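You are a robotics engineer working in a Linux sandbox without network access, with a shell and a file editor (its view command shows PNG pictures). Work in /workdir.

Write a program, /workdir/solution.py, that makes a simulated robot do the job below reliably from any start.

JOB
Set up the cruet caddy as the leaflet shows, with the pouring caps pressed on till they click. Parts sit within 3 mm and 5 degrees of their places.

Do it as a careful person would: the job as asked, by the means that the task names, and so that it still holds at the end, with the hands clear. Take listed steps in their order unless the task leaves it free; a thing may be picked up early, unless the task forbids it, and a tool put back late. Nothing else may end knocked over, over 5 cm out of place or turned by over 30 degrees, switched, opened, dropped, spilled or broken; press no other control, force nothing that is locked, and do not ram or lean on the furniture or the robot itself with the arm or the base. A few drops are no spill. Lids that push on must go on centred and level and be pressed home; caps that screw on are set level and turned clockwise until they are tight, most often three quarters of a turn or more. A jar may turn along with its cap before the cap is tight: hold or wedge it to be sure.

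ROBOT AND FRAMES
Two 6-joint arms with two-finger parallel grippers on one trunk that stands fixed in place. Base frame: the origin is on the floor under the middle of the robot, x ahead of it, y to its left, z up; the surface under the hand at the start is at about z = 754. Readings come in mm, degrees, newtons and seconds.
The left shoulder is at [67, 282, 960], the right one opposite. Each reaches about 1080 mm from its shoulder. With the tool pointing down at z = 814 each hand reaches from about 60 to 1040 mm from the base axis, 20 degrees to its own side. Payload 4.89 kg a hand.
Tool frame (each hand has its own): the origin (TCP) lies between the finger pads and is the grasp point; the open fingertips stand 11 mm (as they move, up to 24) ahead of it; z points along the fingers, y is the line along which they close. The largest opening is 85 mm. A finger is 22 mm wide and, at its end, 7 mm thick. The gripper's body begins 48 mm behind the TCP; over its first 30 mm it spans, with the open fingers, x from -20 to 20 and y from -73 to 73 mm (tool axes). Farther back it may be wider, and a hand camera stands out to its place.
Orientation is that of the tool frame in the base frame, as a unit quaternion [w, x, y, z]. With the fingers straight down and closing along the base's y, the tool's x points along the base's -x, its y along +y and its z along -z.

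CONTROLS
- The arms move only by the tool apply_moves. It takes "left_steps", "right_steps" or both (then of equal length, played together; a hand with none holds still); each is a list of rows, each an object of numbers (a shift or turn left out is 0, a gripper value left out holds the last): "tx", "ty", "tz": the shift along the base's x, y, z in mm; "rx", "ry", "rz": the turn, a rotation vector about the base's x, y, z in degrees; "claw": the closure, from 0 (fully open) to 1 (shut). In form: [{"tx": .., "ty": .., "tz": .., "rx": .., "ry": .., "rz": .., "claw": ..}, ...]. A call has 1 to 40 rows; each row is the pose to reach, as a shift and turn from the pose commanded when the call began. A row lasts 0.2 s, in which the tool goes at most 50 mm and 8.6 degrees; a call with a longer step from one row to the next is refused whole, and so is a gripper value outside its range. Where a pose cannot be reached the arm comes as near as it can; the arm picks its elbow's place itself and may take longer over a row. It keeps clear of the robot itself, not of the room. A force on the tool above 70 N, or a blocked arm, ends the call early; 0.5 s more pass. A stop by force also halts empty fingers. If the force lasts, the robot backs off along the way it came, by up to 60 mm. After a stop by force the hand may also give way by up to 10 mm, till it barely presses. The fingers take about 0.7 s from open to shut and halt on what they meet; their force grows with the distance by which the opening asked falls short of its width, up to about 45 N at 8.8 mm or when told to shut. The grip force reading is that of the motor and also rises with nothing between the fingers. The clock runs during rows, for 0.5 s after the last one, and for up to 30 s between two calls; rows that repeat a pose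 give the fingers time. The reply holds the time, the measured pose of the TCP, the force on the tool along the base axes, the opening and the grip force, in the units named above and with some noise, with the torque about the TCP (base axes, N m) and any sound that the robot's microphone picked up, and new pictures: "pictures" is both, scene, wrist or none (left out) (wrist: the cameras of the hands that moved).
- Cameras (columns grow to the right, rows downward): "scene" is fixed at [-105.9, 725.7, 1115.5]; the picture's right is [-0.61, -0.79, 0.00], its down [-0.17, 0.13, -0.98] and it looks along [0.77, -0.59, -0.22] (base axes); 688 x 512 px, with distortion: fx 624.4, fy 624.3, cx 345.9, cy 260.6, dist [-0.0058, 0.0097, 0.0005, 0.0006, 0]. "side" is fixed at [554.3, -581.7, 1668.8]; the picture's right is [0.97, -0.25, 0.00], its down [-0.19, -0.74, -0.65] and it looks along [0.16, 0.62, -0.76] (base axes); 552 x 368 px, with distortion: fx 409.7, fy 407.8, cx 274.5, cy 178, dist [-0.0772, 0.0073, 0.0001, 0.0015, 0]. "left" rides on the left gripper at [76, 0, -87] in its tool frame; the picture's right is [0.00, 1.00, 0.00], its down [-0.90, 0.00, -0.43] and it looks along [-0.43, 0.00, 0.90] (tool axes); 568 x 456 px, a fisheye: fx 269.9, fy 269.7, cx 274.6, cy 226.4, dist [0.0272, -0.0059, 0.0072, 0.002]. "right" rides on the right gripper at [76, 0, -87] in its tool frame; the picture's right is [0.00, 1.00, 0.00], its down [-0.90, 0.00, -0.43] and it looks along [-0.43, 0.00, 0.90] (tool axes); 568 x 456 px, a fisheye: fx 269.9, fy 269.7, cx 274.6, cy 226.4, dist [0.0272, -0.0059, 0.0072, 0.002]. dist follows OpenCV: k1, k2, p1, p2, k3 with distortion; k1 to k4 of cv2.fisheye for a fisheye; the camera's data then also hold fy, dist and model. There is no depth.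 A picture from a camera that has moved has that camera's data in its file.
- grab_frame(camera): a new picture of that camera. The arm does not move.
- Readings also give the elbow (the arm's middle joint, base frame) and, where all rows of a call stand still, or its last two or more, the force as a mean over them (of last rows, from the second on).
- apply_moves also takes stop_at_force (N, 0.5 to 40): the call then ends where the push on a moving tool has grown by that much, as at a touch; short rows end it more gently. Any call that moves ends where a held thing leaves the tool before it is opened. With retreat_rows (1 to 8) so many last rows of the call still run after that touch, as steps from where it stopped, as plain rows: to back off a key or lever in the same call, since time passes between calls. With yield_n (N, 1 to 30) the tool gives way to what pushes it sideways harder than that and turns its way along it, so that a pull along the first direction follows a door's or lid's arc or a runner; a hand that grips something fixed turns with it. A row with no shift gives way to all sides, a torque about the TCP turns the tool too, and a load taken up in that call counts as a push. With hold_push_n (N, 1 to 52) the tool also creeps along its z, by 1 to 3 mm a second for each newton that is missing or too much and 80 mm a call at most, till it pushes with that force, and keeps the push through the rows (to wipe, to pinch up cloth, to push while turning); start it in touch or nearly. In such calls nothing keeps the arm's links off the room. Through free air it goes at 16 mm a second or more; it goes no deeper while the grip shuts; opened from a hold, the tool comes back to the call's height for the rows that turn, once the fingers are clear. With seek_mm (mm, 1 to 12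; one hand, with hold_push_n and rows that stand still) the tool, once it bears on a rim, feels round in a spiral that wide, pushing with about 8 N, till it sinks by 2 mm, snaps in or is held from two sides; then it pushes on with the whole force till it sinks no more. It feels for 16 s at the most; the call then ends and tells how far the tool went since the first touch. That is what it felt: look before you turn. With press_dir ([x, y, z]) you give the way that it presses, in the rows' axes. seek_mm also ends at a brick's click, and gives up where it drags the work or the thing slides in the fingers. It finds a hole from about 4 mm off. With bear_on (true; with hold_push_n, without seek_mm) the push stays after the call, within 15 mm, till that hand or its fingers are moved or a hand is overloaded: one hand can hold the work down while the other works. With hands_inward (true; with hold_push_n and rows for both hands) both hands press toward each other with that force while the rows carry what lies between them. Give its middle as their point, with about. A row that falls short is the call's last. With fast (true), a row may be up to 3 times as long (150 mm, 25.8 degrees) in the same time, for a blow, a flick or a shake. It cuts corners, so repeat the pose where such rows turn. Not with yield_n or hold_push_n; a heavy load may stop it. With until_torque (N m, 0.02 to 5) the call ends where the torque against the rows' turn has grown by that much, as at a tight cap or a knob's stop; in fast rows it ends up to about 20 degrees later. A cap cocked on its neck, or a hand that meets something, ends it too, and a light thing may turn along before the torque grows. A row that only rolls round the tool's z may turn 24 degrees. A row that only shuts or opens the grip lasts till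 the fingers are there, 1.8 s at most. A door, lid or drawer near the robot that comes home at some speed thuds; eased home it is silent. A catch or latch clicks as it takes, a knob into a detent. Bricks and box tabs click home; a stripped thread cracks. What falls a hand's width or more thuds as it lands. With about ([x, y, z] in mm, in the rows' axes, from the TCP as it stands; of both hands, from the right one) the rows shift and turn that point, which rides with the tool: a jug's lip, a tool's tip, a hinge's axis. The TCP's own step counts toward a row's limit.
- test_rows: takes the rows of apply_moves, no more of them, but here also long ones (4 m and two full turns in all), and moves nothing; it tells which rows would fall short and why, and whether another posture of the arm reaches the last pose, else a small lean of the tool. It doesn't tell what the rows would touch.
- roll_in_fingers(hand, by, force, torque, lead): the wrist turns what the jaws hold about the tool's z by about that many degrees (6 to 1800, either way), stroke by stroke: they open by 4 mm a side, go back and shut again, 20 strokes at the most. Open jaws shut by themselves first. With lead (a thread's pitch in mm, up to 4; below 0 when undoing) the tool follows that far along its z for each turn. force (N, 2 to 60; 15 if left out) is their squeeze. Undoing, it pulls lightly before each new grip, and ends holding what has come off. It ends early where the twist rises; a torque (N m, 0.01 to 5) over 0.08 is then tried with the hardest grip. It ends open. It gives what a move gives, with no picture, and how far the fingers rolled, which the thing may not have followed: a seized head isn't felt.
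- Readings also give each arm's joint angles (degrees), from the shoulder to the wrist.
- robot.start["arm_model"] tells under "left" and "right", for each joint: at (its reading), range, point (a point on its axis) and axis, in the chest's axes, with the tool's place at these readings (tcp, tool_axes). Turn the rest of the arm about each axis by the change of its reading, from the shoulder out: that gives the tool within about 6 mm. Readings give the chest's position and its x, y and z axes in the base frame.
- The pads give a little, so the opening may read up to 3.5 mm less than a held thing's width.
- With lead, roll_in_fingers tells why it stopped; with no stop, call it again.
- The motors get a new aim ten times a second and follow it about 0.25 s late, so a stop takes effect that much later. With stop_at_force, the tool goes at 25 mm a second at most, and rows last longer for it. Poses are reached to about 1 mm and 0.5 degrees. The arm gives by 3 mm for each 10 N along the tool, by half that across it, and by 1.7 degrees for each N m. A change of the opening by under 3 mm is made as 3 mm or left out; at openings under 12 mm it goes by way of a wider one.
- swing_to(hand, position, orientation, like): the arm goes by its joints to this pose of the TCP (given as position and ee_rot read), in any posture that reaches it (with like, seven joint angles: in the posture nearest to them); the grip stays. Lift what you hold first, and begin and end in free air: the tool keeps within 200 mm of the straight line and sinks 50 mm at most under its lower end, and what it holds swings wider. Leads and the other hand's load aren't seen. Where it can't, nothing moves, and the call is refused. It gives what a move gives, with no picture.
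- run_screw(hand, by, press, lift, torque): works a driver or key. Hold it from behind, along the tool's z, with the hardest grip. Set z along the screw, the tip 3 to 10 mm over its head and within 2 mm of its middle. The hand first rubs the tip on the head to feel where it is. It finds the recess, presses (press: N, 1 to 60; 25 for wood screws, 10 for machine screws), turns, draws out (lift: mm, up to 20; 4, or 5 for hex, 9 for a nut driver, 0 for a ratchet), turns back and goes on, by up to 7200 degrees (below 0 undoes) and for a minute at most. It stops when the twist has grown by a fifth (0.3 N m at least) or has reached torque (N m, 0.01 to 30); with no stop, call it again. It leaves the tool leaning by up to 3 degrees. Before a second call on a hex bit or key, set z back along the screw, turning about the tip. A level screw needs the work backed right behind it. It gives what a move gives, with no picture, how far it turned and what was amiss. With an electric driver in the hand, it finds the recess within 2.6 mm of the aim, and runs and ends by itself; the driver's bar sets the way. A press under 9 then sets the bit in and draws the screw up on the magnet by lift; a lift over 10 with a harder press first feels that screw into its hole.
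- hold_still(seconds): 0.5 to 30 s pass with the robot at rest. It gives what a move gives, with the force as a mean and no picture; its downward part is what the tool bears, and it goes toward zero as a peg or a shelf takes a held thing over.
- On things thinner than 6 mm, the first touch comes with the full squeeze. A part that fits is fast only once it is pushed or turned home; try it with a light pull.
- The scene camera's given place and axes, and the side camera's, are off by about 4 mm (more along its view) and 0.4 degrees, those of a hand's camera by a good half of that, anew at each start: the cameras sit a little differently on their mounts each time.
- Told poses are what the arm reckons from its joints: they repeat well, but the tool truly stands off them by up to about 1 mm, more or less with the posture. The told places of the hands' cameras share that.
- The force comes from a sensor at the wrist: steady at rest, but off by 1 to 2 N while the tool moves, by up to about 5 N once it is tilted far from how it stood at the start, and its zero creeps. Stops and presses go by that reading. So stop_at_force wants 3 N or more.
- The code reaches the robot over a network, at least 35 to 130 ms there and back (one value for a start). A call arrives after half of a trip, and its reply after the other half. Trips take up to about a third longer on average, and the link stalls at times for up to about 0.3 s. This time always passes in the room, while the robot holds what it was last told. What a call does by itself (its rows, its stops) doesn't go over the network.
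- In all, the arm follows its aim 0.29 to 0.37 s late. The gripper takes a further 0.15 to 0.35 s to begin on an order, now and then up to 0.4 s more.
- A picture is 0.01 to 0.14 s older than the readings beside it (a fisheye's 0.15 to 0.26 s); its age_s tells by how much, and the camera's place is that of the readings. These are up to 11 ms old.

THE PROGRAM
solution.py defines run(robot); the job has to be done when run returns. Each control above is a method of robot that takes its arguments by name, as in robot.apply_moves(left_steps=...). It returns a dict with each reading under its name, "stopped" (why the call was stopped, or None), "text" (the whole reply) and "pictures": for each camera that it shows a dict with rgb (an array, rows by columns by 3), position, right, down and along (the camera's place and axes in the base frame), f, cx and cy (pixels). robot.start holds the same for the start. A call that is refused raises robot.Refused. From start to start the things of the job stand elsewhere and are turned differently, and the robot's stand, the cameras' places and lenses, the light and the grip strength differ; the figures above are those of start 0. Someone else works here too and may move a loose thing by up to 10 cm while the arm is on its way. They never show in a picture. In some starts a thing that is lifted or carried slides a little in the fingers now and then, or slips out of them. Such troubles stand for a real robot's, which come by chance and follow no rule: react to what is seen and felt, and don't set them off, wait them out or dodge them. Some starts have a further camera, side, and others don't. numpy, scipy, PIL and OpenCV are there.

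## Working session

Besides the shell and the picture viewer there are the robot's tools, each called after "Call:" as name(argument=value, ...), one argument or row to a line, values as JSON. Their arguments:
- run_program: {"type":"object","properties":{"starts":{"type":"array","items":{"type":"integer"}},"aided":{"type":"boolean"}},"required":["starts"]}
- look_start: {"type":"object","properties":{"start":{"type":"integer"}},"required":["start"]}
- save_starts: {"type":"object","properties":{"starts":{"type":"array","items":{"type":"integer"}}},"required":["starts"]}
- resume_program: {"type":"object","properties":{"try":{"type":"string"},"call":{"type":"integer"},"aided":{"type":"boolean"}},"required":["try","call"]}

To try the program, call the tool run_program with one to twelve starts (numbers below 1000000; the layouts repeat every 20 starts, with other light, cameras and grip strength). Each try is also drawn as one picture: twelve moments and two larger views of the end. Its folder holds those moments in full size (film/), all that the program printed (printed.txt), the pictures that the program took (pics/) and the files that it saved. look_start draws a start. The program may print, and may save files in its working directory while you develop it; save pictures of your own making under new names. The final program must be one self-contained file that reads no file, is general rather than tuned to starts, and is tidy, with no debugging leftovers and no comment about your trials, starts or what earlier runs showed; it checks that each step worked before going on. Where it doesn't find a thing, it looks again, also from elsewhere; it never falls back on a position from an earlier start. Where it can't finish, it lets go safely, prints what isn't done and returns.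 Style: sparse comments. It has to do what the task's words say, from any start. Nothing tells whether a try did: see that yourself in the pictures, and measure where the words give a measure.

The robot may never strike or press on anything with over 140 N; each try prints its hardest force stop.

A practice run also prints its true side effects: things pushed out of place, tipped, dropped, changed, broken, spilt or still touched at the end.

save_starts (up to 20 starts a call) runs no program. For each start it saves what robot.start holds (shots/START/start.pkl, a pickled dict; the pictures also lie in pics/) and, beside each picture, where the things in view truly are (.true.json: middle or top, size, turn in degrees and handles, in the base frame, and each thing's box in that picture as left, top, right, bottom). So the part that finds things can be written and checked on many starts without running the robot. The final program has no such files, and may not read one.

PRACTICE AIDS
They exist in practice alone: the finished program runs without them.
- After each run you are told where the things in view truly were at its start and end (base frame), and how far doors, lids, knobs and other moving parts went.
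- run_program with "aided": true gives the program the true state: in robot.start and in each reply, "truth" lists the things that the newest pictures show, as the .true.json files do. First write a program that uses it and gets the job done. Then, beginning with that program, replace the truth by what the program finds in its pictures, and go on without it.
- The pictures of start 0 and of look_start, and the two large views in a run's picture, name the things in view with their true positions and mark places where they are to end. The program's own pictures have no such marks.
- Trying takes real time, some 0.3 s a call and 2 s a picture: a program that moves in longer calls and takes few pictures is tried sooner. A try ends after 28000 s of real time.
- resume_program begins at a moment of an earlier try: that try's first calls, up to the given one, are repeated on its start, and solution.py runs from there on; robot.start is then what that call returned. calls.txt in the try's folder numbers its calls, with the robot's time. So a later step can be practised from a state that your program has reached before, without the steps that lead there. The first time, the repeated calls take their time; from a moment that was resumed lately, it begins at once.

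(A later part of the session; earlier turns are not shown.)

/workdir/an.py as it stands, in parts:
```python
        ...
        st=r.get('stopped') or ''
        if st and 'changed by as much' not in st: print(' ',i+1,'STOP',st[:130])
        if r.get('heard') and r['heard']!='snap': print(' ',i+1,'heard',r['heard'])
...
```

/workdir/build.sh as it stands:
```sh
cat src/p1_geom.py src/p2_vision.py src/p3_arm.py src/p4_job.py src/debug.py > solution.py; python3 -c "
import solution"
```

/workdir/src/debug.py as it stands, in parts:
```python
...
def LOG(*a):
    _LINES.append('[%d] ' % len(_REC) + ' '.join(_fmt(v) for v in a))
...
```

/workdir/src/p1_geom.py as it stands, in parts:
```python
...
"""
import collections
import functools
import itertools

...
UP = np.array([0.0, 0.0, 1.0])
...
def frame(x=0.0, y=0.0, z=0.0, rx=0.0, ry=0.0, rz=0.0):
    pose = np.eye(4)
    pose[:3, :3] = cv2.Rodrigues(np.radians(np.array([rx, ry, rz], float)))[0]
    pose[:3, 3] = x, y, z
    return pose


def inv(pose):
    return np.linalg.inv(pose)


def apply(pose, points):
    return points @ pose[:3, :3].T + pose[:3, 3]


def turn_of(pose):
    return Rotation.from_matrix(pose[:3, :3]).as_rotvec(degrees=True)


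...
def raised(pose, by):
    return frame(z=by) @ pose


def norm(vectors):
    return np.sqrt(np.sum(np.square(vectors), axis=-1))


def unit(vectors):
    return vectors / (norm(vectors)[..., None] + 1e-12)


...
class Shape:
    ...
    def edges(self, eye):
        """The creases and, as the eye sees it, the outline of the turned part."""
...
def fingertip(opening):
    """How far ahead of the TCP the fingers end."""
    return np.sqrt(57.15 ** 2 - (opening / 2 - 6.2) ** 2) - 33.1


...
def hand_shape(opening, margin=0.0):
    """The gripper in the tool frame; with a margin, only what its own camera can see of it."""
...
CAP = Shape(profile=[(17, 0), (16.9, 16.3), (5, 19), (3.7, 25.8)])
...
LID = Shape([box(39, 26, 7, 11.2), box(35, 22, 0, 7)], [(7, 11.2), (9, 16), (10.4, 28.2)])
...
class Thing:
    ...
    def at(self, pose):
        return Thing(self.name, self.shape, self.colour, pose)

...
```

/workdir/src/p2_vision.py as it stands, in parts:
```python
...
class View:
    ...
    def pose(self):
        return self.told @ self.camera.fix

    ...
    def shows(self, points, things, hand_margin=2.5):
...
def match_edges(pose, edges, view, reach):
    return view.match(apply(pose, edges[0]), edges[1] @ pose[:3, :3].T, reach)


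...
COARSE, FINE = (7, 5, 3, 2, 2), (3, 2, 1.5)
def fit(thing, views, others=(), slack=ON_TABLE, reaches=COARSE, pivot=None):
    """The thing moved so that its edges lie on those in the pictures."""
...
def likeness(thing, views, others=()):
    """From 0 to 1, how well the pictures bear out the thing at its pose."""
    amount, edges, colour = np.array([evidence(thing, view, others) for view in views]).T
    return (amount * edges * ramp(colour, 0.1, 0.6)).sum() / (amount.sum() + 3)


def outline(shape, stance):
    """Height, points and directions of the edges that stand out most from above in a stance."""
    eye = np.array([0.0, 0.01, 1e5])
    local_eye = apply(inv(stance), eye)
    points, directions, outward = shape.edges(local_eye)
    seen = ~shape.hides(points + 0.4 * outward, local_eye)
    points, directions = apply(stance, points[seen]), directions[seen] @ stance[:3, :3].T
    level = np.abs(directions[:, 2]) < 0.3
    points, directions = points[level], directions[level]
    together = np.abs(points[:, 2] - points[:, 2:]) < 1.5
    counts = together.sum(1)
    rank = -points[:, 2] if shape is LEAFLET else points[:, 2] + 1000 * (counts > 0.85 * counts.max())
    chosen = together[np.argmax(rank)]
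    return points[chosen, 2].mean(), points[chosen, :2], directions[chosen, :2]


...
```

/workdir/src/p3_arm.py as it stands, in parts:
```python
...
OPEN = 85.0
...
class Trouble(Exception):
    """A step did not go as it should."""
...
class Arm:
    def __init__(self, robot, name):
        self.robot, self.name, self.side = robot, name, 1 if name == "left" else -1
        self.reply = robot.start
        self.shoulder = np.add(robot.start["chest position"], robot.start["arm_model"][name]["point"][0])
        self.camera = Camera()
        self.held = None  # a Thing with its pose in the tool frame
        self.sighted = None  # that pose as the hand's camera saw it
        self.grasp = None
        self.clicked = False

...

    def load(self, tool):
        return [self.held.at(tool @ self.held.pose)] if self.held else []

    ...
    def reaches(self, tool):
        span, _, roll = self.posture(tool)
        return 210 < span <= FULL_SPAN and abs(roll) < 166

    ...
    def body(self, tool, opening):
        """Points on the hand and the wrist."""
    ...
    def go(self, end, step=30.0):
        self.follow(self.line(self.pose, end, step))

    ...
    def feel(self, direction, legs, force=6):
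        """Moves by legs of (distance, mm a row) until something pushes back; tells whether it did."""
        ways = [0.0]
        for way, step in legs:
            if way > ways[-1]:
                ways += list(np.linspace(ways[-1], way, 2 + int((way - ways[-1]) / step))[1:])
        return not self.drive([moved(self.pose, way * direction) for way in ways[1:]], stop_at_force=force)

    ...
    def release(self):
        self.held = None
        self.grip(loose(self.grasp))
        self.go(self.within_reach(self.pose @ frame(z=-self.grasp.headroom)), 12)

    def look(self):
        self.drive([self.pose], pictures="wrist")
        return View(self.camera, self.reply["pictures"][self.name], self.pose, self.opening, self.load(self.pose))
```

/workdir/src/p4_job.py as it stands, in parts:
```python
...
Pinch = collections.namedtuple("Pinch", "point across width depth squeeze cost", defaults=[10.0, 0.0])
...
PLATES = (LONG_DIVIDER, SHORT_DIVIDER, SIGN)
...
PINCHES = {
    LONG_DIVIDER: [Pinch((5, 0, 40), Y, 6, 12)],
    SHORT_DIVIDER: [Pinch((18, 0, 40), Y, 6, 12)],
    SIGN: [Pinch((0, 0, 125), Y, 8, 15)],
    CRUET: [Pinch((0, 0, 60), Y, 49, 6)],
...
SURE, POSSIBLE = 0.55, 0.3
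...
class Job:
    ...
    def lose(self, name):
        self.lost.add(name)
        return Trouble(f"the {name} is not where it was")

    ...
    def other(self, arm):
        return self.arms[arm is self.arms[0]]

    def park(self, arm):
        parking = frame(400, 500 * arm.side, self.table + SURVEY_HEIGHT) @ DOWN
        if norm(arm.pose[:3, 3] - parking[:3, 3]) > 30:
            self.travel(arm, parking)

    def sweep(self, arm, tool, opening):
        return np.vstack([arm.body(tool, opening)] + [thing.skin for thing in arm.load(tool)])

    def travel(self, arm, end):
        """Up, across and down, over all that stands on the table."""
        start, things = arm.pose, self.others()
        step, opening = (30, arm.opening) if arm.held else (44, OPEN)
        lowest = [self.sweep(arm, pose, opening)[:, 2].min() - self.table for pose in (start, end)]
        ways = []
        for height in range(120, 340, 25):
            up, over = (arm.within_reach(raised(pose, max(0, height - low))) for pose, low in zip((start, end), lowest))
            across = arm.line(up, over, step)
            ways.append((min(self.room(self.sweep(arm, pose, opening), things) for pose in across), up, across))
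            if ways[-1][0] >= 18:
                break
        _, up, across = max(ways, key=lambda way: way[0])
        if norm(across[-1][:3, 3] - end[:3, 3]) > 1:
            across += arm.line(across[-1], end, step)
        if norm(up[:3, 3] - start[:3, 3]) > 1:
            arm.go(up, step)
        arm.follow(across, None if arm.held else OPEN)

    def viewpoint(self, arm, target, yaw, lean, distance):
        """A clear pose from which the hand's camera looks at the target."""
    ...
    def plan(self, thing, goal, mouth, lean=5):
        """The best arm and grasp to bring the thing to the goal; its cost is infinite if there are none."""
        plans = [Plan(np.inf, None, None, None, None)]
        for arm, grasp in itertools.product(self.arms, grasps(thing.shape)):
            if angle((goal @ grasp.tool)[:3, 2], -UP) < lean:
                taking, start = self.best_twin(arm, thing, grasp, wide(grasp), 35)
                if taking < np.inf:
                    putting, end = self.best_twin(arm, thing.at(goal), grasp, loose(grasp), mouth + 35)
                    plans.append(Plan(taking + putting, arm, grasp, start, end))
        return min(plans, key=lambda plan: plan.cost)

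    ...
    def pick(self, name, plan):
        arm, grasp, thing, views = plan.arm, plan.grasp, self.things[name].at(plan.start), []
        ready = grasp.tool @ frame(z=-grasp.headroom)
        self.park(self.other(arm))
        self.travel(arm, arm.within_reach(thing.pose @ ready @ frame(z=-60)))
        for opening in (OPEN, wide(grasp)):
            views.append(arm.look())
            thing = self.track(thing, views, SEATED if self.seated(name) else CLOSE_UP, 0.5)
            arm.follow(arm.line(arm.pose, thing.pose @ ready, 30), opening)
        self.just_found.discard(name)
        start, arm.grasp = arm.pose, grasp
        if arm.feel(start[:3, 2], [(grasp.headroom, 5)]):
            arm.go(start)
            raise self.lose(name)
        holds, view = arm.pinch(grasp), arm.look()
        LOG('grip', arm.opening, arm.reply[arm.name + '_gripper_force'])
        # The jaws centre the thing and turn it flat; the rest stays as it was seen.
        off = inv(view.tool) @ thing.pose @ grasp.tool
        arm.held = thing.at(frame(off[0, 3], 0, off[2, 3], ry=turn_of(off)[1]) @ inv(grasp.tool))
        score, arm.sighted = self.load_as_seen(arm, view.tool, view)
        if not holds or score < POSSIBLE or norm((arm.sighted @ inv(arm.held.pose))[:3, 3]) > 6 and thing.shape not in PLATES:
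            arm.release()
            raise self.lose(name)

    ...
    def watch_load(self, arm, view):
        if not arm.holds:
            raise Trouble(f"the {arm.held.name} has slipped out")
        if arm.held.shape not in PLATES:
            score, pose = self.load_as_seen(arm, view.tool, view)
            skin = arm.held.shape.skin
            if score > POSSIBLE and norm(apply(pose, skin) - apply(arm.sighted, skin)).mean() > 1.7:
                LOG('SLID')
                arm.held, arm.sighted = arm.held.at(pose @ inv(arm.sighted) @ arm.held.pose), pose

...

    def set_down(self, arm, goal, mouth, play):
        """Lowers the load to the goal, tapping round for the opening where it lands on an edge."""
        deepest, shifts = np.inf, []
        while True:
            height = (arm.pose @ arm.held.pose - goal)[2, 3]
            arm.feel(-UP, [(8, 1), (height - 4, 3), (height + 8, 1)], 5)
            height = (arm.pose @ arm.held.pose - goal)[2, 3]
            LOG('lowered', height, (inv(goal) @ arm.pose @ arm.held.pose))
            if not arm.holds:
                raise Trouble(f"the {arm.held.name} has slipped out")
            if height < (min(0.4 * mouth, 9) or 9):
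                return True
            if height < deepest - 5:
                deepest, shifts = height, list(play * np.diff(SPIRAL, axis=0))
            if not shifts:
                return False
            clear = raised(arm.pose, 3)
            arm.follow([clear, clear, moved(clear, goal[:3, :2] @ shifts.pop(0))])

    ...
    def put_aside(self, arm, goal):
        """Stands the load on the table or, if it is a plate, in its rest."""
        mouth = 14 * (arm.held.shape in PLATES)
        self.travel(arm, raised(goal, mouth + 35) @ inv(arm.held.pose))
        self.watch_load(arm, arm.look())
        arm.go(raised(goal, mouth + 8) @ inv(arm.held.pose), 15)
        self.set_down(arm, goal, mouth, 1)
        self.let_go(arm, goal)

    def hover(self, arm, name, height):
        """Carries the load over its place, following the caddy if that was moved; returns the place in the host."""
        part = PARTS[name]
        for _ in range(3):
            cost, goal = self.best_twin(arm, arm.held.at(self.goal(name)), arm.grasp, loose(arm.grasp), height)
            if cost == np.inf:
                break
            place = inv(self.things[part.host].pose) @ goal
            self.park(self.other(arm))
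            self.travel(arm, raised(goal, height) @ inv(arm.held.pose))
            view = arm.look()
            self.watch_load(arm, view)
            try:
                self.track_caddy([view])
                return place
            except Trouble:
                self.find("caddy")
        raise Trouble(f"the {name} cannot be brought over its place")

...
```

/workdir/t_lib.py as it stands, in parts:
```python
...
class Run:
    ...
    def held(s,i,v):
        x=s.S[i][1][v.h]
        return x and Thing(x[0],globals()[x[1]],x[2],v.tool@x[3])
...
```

```bash
cd /workdir && python3 - <<'E'
p='src/p1_geom.py';s=open(p).read()
s=s.replace("import collections\n","import collections\nimport copy\n");open(p,'w').write(s)
p='src/p2_vision.py';s=open(p).read()
s=s.replace('''def outline(shape, stance):''','''def as_sighted(thing, view, others):
    """The thing's shape with its edges just where this view shows them, so that small changes stand out."""
    points, directions, outward = thing.shape.edges(apply(inv(thing.pose), view.eye))
    found = match_edges(thing.pose, (points, directions), view, 2.5)
    clear = view.shows(apply(thing.pose, points + 0.4 * outward), [thing, *others]) & (found.contrast > 0.3)
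    shifts = (found.gains * (found.offsets / norm(found.gains) ** 2)[:, None]) @ thing.pose[:3, :3]
    shape = copy.copy(thing.shape)
    shape.edges = lambda eye: np.array([points + shifts, directions, outward - shifts / 0.4])[:, clear]
    return shape


def outline(shape, stance):''')
open(p,'w').write(s)
p='src/p3_arm.py';s=open(p).read()
s=s.replace("# that pose as the hand's camera saw it","# its shape as the hand's camera saw it when it was taken")
open(p,'w').write(s)
p='src/p4_job.py';s=open(p).read()
s=s.replace("Pinch((5, 0, 40), Y, 6, 12)","Pinch((3, 0, 35), Y, 6, 17)").replace("Pinch((18, 0, 40), Y, 6, 12)","Pinch((18, 0, 35), Y, 6, 17)").replace("Pinch((0, 0, 125), Y, 8, 15)","Pinch((0, 0, 120), Y, 8, 21)")
a=s.index("        score, arm.sighted = self.load_as_seen");b=s.index("    def set_down")
s=s[:a]+'''        load, = arm.load(view.tool)
        LOG('held', likeness(load, [view], self.others()))
        if not holds or likeness(load, [view], self.others()) < 0.2:
            arm.release()
            raise self.lose(name)
        arm.sighted = as_sighted(load, view, self.others())

    def follow_slide(self, arm, load, tool, view, slack, least):
        """Looks how far the load has sunk and swung in the jaws, and keeps that if it is at least so much."""
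        others = self.others()
        if view.camera is not arm.camera:
            others.append(Thing("holder", hand_shape(round(arm.opening), 2.5), pose=tool))
        pivot = frame(*apply(tool, (fingertip(arm.opening) - 10) * UP), rz=np.degrees(np.arctan2(-tool[0, 1], tool[1, 1])))
        fits = {sunk: fit(load.at(raised(load.pose, -sunk)), [view], others, slack, COARSE[1:], pivot)
                for sunk in range(-3, int(arm.grasp.headroom) - 9, 3)}
        scores = {sunk: likeness(seen, [view], others) - 0.05 * bool(sunk) for sunk, seen in fits.items()}
        seen = fits[max(scores, key=scores.get)]
        motion = inv(pivot) @ seen.pose @ inv(load.pose) @ pivot
        LOG('load', motion, scores[0], max(scores.values()))
        if max(scores.values()) > POSSIBLE and np.hypot(motion[2, 3], 3 * turn_of(motion)[1]) > least:
            if arm.held.shape is not CAP:
                seen = fit(seen, [view], others, (*slack[:4], 1, slack[5]), FINE, pivot)
            motion = inv(pivot) @ seen.pose @ inv(load.pose) @ pivot
            LOG('SLID', motion)
            arm.held = arm.held.at(inv(tool) @ pivot @ frame(z=motion[2, 3], ry=turn_of(motion)[1]) @ inv(pivot) @ load.pose)

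    def watch_load(self, arm):
        view = arm.look()
        arm.check_load()
        if arm.held.shape not in PLATES:
            load = Thing(arm.held.name, arm.sighted, arm.held.colour, view.tool @ arm.held.pose)
            swing = 0.01 if arm.held.shape in (CAP, LID) else 0.3
            self.follow_slide(arm, load, view.tool, view, (0.03, 0.03, 6, 0.01, swing, 0.01), 1.7)
        return view

    def watch_from_aside(self, arm):
        """A plate stands edge on to its own hand's camera, so the other hand looks how it hangs."""
        helper, tool = self.other(arm), arm.pose
        load, = arm.load(tool)
        busy = cKDTree(self.sweep(arm, tool, arm.opening))
        poses = [self.viewpoint(helper, load.centre, -helper.side * yaw, 45, 340) for yaw in range(0, 91, 15)]
        poses = [pose for pose in poses if helper.reaches(pose) and busy.query(helper.body(pose, OPEN))[0].min() > 70]
        LOG('aside', len(poses))
        if poses:
            self.travel(helper, max(poses, key=lambda pose: min(0.6, abs(unit(pose[:3, 3] - load.centre) @ tool[:3, 1]))))
            self.follow_slide(arm, load, tool, helper.look(), (0.5, 0.2, 6, 0.01, 3, 0.01), 3.5)
            self.park(helper)

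'''+s[b:]
s=s.replace("arm.feel(-UP, [(8, 1), (height - 4, 3), (height + 8, 1)], 5)","arm.feel(-UP, [(11, 0.8), (height - 5, 2), (height + 7, 1)], 4)")
s=s.replace('''            if not arm.holds:
                raise Trouble(f"the {arm.held.name} has slipped out")
''','''            arm.check_load()
''')
s=s.replace('''        mouth = 14 * (arm.held.shape in PLATES)
        self.travel(arm, raised(goal, mouth + 35) @ inv(arm.held.pose))
        self.watch_load(arm, arm.look())
        arm.go(raised(goal, mouth + 8) @ inv(arm.held.pose), 15)
        self.set_down(arm, goal, mouth, 1)
''','''        self.travel(arm, raised(goal, 60) @ inv(arm.held.pose))
        self.watch_load(arm)
        if arm.held.shape in PLATES:
            self.watch_from_aside(arm)
        arm.go(raised(goal, 20) @ inv(arm.held.pose), 15)
        self.set_down(arm, goal, 0, 1)
''')
s=s.replace('''            view = arm.look()
            self.watch_load(arm, view)
''','''            view = self.watch_load(arm)
''')
s=s.replace("mouth + 35","mouth + 45").replace("for height in range(120, 340, 25):","for height in range(135, 340, 25):").replace("if ways[-1][0] >= 18:","if ways[-1][0] >= 24:")
open(p,'w').write(s)
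p='src/p3_arm.py';s=open(p).read()
s=s.replace('''    def load(self, tool):''','''    def check_load(self):
        if not self.holds:
            raise Trouble(f"the {self.held.name} has slipped out")

    def load(self, tool):''')
open(p,'w').write(s)
E
sh build.sh; sed -i "s/if st and 'changed by as much' not in st: print(' ',i+1,'STOP',st\[:130\])/if st and 'changed by as much' not in st: print(' ',i+1,'STOP',st[11:75])/" an.py
```

```text
(no output)
```

Call:
run_program(
  starts=[62,66,67,70,71,72,75,77],
  aided=true,
)

```text
start 62: the program ran to its end; ended at 872 s after 350 calls; force stops 0; side effects: none; picture: runs/011_start62/film.png
truly, at the start (base frame, mm): cruet caddy middle [619.0, 149.0, 763.0], turned -3.0 degrees; long divider middle [648.0, 359.0, 774.0], turned -111.0 degrees; short divider middle [570.0, 389.0, 774.0], turned -111.0 degrees; number sign middle [763.0, 420.0, 818.0], turned -75.0 degrees; soy cruet middle [473.0, -238.0, 790.0], turned -166.0 degrees; vinegar cruet middle [440.0, 55.0, 790.0], turned 166.0 degrees; chilli pot middle [847.0, -2.0, 770.0], turned -10.0 degrees; chilli pot lid middle [709.0, -348.0, 754.0], turned 43.0 degrees; wipes carton middle [755.0, -178.0, 777.0], turned 89.0 degrees; pouring cap middle [976.0, -189.0, 753.0], turned 122.0 degrees; pouring cap middle [618.0, -56.0, 753.0], turned 157.0 degrees; divider rest middle [609.0, 374.0, 751.0], turned -111.0 degrees; sign rest middle [763.0, 420.0, 751.0], turned -75.0 degrees
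truly, at the end (base frame, mm): cruet caddy middle [619.0, 149.0, 763.0], turned -3.0 degrees; long divider middle [619.0, 139.0, 774.0], turned -3.0 degrees; short divider middle [605.0, 140.0, 774.0], turned 87.0 degrees; number sign middle [623.0, 219.0, 818.0], turned -3.0 degrees; soy cruet middle [573.0, 174.0, 798.0], turned -77.0 degrees; vinegar cruet middle [569.0, 108.0, 798.0], turned 179.0 degrees; chilli pot middle [652.0, 102.0, 778.0], turned 177.0 degrees; chilli pot lid middle [652.0, 102.0, 815.0], turned 177.0 degrees; wipes carton middle [654.0, 171.0, 785.0], turned 177.0 degrees; pouring cap middle [573.0, 174.0, 851.0], turned 133.0 degrees; pouring cap middle [569.0, 108.0, 851.0], turned 170.0 degrees; divider rest middle [609.0, 374.0, 751.0], turned -111.0 degrees
Trying again: no hand can take the chilli pot where it is
Trying again: no hand can take the chilli pot where it is
Trying again: no hand can take the chilli pot where it is
Trying again: no hand can take the chilli pot where it is
Trying again: no hand can take the chilli pot where it is
Trying again: no hand can take the chilli pot where it is
Trying again: no hand can take the chilli pot where it is
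Not done: chilli pot

start 66: the program ran to its end; ended at 776 s after 330 calls; force stops 0; side effects: none; picture: runs/011_start66/film.png
truly, at the start (base frame, mm): cruet caddy middle [585.0, 10.0, 768.0], turned -3.0 degrees; long divider middle [639.0, 340.0, 779.0], turned -58.0 degrees; short divider middle [567.0, 296.0, 779.0], turned -58.0 degrees; number sign middle [799.0, 358.0, 823.0], turned -57.0 degrees; soy cruet middle [744.0, -64.0, 795.0], turned -101.0 degrees; vinegar cruet middle [987.0, -213.0, 795.0], turned 158.0 degrees; chilli pot middle [777.0, -316.0, 775.0], turned -64.0 degrees; chilli pot lid middle [635.0, -281.0, 760.0], turned -166.0 degrees; wipes carton middle [624.0, -398.0, 783.0], turned -127.0 degrees; pouring cap middle [842.0, -5.0, 758.0], turned -74.0 degrees; pouring cap middle [777.0, 32.0, 758.0], turned 166.0 degrees; divider rest middle [603.0, 318.0, 756.0], turned -58.0 degrees; sign rest middle [799.0, 358.0, 756.0], turned -57.0 degrees
truly, at the end (base frame, mm): cruet caddy middle [585.0, 10.0, 768.0], turned -3.0 degrees; long divider middle [584.0, 1.0, 779.0], turned -3.0 degrees; short divider middle [570.0, 2.0, 779.0], turned -93.0 degrees; number sign middle [588.0, 80.0, 823.0], turned -3.0 degrees; soy cruet middle [538.0, 37.0, 803.0], turned -29.0 degrees; vinegar cruet middle [534.0, -30.0, 803.0], turned 170.0 degrees; chilli pot middle [615.0, -35.0, 783.0], turned -3.0 degrees; chilli pot lid middle [614.0, -35.0, 821.0], turned 177.0 degrees; wipes carton middle [619.0, 32.0, 791.0], turned -3.0 degrees; pouring cap middle [538.0, 37.0, 856.0], turned -32.0 degrees; pouring cap middle [534.0, -30.0, 856.0], turned 148.0 degrees; divider rest middle [603.0, 318.0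, 756.0], turned -58.0 degrees
The caddy is set up.

start 67: the program ran to its end; ended at 789 s after 344 calls; force stops 0; side effects: none; picture: runs/011_start67/film.png
truly, at the start (base frame, mm): cruet caddy middle [589.0, 194.0, 763.0], turned 166.0 degrees; long divider middle [674.0, 448.0, 774.0], turned -116.0 degrees; short divider middle [599.0, 485.0, 774.0], turned -116.0 degrees; number sign middle [836.0, 380.0, 818.0], turned -92.0 degrees; soy cruet middle [875.0, 135.0, 790.0], turned -126.0 degrees; vinegar cruet middle [834.0, -241.0, 790.0], turned -51.0 degrees; chilli pot middle [640.0, -65.0, 770.0], turned -70.0 degrees; chilli pot lid middle [927.0, -85.0, 755.0], turned 106.0 degrees; wipes carton middle [1040.0, -178.0, 778.0], turned -140.0 degrees; pouring cap middle [792.0, 114.0, 753.0], turned -128.0 degrees; pouring cap middle [668.0, 50.0, 753.0], turned 127.0 degrees; divider rest middle [637.0, 467.0, 751.0], turned -116.0 degrees; sign rest middle [836.0, 380.0, 751.0], turned -92.0 degrees
truly, at the end (base frame, mm): cruet caddy middle [589.0, 194.0, 763.0], turned 166.0 degrees; long divider middle [591.0, 203.0, 774.0], turned 166.0 degrees; short divider middle [604.0, 200.0, 774.0], turned -104.0 degrees; number sign middle [572.0, 126.0, 818.0], turned 166.0 degrees; soy cruet middle [631.0, 159.0, 798.0], turned 145.0 degrees; vinegar cruet middle [645.0, 226.0, 798.0], turned -20.0 degrees; chilli pot middle [565.0, 245.0, 778.0], turned -14.0 degrees; chilli pot lid middle [565.0, 245.0, 816.0], turned 166.0 degrees; wipes carton middle [551.0, 179.0, 786.0], turned 166.0 degrees; pouring cap middle [631.0, 159.0, 851.0], turned -65.0 degrees; pouring cap middle [645.0, 226.0, 851.0], turned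 39.0 degrees; divider rest middle [636.0, 467.0, 751.0], turned -117.0 degrees
The caddy is set up.

start 70: the program ran to its end; ended at 785 s after 334 calls; force stops 0; side effects: none; picture: runs/011_start70/film.png
truly, at the start (base frame, mm): cruet caddy middle [806.0, 84.0, 773.0], turned -9.0 degrees; long divider middle [681.0, 356.0, 784.0], turned -89.0 degrees; short divider middle [597.0, 356.0, 784.0], turned -89.0 degrees; number sign middle [897.0, 453.0, 828.0], turned -87.0 degrees; soy cruet middle [791.0, -321.0, 800.0], turned -115.0 degrees; vinegar cruet middle [682.0, -141.0, 800.0], turned 73.0 degrees; chilli pot middle [746.0, -58.0, 780.0], turned -20.0 degrees; chilli pot lid middle [585.0, -46.0, 764.0], turned 138.0 degrees; wipes carton middle [840.0, -90.0, 787.0], turned -118.0 degrees; pouring cap middle [477.0, -141.0, 763.0], turned -132.0 degrees; pouring cap middle [660.0, 150.0, 763.0], turned -95.0 degrees; divider rest middle [639.0, 356.0, 761.0], turned -89.0 degrees
truly, at the end (base frame, mm): cruet caddy middle [806.0, 84.0, 773.0], turned -9.0 degrees; long divider middle [805.0, 75.0, 784.0], turned -9.0 degrees; short divider middle [791.0, 77.0, 784.0], turned 81.0 degrees; number sign middle [818.0, 154.0, 828.0], turned 171.0 degrees; soy cruet middle [762.0, 115.0, 808.0], turned -34.0 degrees; vinegar cruet middle [752.0, 49.0, 808.0], turned 79.0 degrees; chilli pot middle [832.0, 36.0, 788.0], turned -9.0 degrees; chilli pot lid middle [832.0, 36.0, 825.0], turned 171.0 degrees; wipes carton middle [844.0, 103.0, 795.0], turned -9.0 degrees; pouring cap middle [762.0, 115.0, 861.0], turned -34.0 degrees; pouring cap middle [752.0, 49.0, 861.0], turned -104.0 degrees; divider rest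 middle [639.0, 356.0, 761.0], turned -90.0 degrees
Trying again: the red cap is not where it was
The caddy is set up.

start 71: the program ran to its end; ended at 692 s after 303 calls; force stops 0; side effects: none; picture: runs/011_start71/film.png
truly, at the start (base frame, mm): cruet caddy middle [537.0, 110.0, 766.0], turned -26.0 degrees; long divider middle [593.0, 399.0, 777.0], turned -62.0 degrees; short divider middle [518.0, 360.0, 777.0], turned -62.0 degrees; number sign middle [742.0, 387.0, 821.0], turned -102.0 degrees; soy cruet middle [741.0, -31.0, 793.0], turned 101.0 degrees; vinegar cruet middle [775.0, 124.0, 793.0], turned 59.0 degrees; chilli pot middle [463.0, -246.0, 773.0], turned -3.0 degrees; chilli pot lid middle [615.0, -51.0, 758.0], turned 172.0 degrees; wipes carton middle [466.0, -366.0, 781.0], turned 39.0 degrees; pouring cap middle [523.0, -144.0, 756.0], turned -108.0 degrees; pouring cap middle [893.0, -75.0, 756.0], turned 172.0 degrees; divider rest middle [556.0, 379.0, 754.0], turned -62.0 degrees; sign rest middle [742.0, 387.0, 754.0], turned -102.0 degrees
truly, at the end (base frame, mm): cruet caddy middle [537.0, 110.0, 766.0], turned -26.0 degrees; long divider middle [533.0, 102.0, 777.0], turned -26.0 degrees; short divider middle [520.0, 108.0, 777.0], turned 64.0 degrees; number sign middle [568.0, 173.0, 821.0], turned 154.0 degrees; soy cruet middle [503.0, 154.0, 801.0], turned 150.0 degrees; vinegar cruet middle [474.0, 92.0, 801.0], turned 48.0 degrees; chilli pot middle [548.0, 57.0, 781.0], turned -26.0 degrees; chilli pot lid middle [547.0, 57.0, 819.0], turned 153.0 degrees; wipes carton middle [577.0, 117.0, 789.0], turned 154.0 degrees; pouring cap middle [503.0, 154.0, 854.0], turned -74.0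 degrees; pouring cap middle [474.0, 92.0, 854.0], turned 176.0 degrees; divider rest middle [555.0, 379.0, 754.0], turned -62.0 degrees
The caddy is set up.

start 72: the program ran to its end; ended at 854 s after 356 calls; force stops 0; side effects: none; picture: runs/011_start72/film.png
truly, at the start (base frame, mm): cruet caddy middle [763.0, -34.0, 766.0], turned 140.0 degrees; long divider middle [742.0, 231.0, 777.0], turned -100.0 degrees; short divider middle [660.0, 245.0, 777.0], turned -100.0 degrees; number sign middle [872.0, 170.0, 821.0], turned -110.0 degrees; soy cruet middle [744.0, -295.0, 793.0], turned -30.0 degrees; vinegar cruet middle [663.0, -241.0, 793.0], turned -170.0 degrees; chilli pot middle [740.0, -452.0, 773.0], turned -13.0 degrees; chilli pot lid middle [488.0, -351.0, 758.0], turned -1.0 degrees; wipes carton middle [1019.0, -383.0, 781.0], turned -90.0 degrees; pouring cap middle [533.0, -55.0, 756.0], turned -28.0 degrees; pouring cap middle [599.0, -416.0, 756.0], turned 36.0 degrees; divider rest middle [701.0, 238.0, 754.0], turned -100.0 degrees; sign rest middle [872.0, 170.0, 754.0], turned -110.0 degrees
truly, at the end (base frame, mm): cruet caddy middle [763.0, -34.0, 766.0], turned 140.0 degrees; long divider middle [769.0, -27.0, 777.0], turned 140.0 degrees; short divider middle [780.0, -36.0, 777.0], turned -130.0 degrees; number sign middle [718.0, -88.0, 821.0], turned 140.0 degrees; soy cruet middle [784.0, -84.0, 801.0], turned 5.0 degrees; vinegar cruet middle [828.0, -32.0, 801.0], turned -165.0 degrees; chilli pot middle [763.0, 19.0, 781.0], turned 140.0 degrees; chilli pot lid middle [762.0, 18.0, 819.0], turned 140.0 degrees; wipes carton middle [721.0, -31.0, 789.0], turned 140.0 degrees; pouring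 cap middle [784.0, -84.0, 854.0], turned -38.0 degrees; pouring cap middle [828.0, -32.0, 854.0], turned 71.0 degrees
Trying again: no hand can take the chilli pot where it is
Trying again: no hand can take the chilli pot where it is
Trying again: no hand can take the chilli pot where it is
Trying again: no hand can take the chilli pot where it is
Trying again: no hand can take the chilli pot where it is
Trying again: no hand can take the chilli pot where it is
Trying again: no hand can take the chilli pot where it is
Not done: chilli pot

start 75: the program ran to its end; ended at 1022 s after 512 calls; force stops 0; side effects: none; picture: runs/011_start75/film.png
truly, at the start (base frame, mm): cruet caddy middle [666.0, 139.0, 775.0], turned 88.0 degrees; long divider middle [637.0, 386.0, 786.0], turned -61.0 degrees; short divider middle [564.0, 345.0, 786.0], turned -61.0 degrees; number sign middle [752.0, 435.0, 830.0], turned -98.0 degrees; soy cruet middle [519.0, -42.0, 802.0], turned 156.0 degrees; vinegar cruet middle [863.0, -48.0, 802.0], turned 50.0 degrees; chilli pot middle [472.0, -237.0, 782.0], turned 48.0 degrees; chilli pot lid middle [716.0, -102.0, 767.0], turned -69.0 degrees; wipes carton middle [904.0, -124.0, 790.0], turned -169.0 degrees; pouring cap middle [721.0, -274.0, 765.0], turned -31.0 degrees; pouring cap middle [766.0, -389.0, 765.0], turned -46.0 degrees; divider rest middle [601.0, 365.0, 763.0], turned -61.0 degrees
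truly, at the end (base frame, mm): cruet caddy middle [666.0, 139.0, 775.0], turned 88.0 degrees; long divider middle [675.0, 138.0, 786.0], turned 88.0 degrees; short divider middle [674.0, 124.0, 786.0], turned -2.0 degrees; number sign middle [595.0, 141.0, 830.0], turned 88.0 degrees; soy cruet middle [641.0, 92.0, 810.0], turned 170.0 degrees; vinegar cruet middle [708.0, 89.0, 810.0], turned 3.0 degrees; chilli pot middle [472.0, -237.0, 782.0], turned 48.0 degrees; chilli pot lid middle [716.0, -102.0, 767.0], turned -69.0 degrees; wipes carton middle [904.0, -124.0, 790.0], turned -169.0 degrees; pouring cap middle [799.0, -284.0, 765.0], turned 108.0 degrees; pouring cap middle [708.0, 89.0, 863.0], turned -3.0 degrees; divider rest middle [600.0, 365.0, 763.0], turned -61.0 degrees
Trying again: the right arm fell short: stopped in row 6 (right hand): the held thing left the tool; the commanded pose is now the measured one
Trying again: the red cap is not where it was
Trying again: the red cap is not where it was
Trying again: the red cap is not where it was
Trying again: the red cap is not where it was
Trying again: the red cap does not go in
Trying again: the red cap is not where it was
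Trying again: the red cap does not go in
Not done: red cap, chilli pot, wipes carton, pot lid

start 77: the program ran to its end; ended at 478 s after 204 calls; force stops 0; side effects: none; picture: runs/011_start77/film.png
truly, at the start (base frame, mm): cruet caddy middle [742.0, 184.0, 779.0], turned -84.0 degrees; long divider middle [580.0, 438.0, 790.0], turned -79.0 degrees; short divider middle [497.0, 422.0, 790.0], turned -79.0 degrees; number sign middle [746.0, 433.0, 834.0], turned -116.0 degrees; soy cruet middle [537.0, 113.0, 806.0], turned 61.0 degrees; vinegar cruet middle [716.0, -138.0, 806.0], turned -33.0 degrees; chilli pot middle [673.0, -368.0, 786.0], turned 26.0 degrees; chilli pot lid middle [730.0, -268.0, 770.0], turned 157.0 degrees; wipes carton middle [610.0, -154.0, 793.0], turned -125.0 degrees; pouring cap middle [772.0, 39.0, 769.0], turned 160.0 degrees; pouring cap middle [514.0, -1.0, 769.0], turned 41.0 degrees; sign rest middle [746.0, 433.0, 767.0], turned -116.0 degrees; divider rest middle [538.0, 430.0, 767.0], turned -79.0 degrees; leaflet middle [987.0, 162.0, 889.0], turned -94.0 degrees
truly, at the end (base frame, mm): cruet caddy middle [742.0, 184.0, 779.0], turned -84.0 degrees; long divider middle [733.0, 183.0, 790.0], turned -84.0 degrees; short divider middle [612.0, 286.0, 763.0], turned -116.0 degrees; number sign middle [746.0, 433.0, 834.0], turned -116.0 degrees; soy cruet middle [537.0, 113.0, 806.0], turned 61.0 degrees; vinegar cruet middle [716.0, -138.0, 806.0], turned -33.0 degrees; chilli pot middle [673.0, -368.0, 786.0], turned 26.0 degrees; chilli pot lid middle [730.0, -268.0, 770.0], turned 157.0 degrees; wipes carton middle [610.0, -154.0, 793.0], turned -125.0 degrees; pouring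 cap middle [772.0, 39.0, 769.0], turned 160.0 degrees; pouring cap middle [514.0, -1.0, 769.0], turned 41.0 degrees; divider rest middle [538.0, 430.0, 767.0], turned -79.0 degrees
Trying again: the left arm fell short: stopped in row 10 (left hand): the held thing left the tool; the commanded pose is now the measured one
Trying again: no hand can take the short divider where it is
Trying again: no hand can take the short divider where it is
Trying again: the short divider is not where it was
Trying again: no hand can take the short divider where it is
Trying again: no hand can take the short divider where it is
Trying again: the short divider is not where it was
Trying again: no hand can take the short divider where it is
Not done: short divider, number sign, vinegar cruet, soy cruet, blue cap, red cap, chilli pot, wipes carton, pot lid
```

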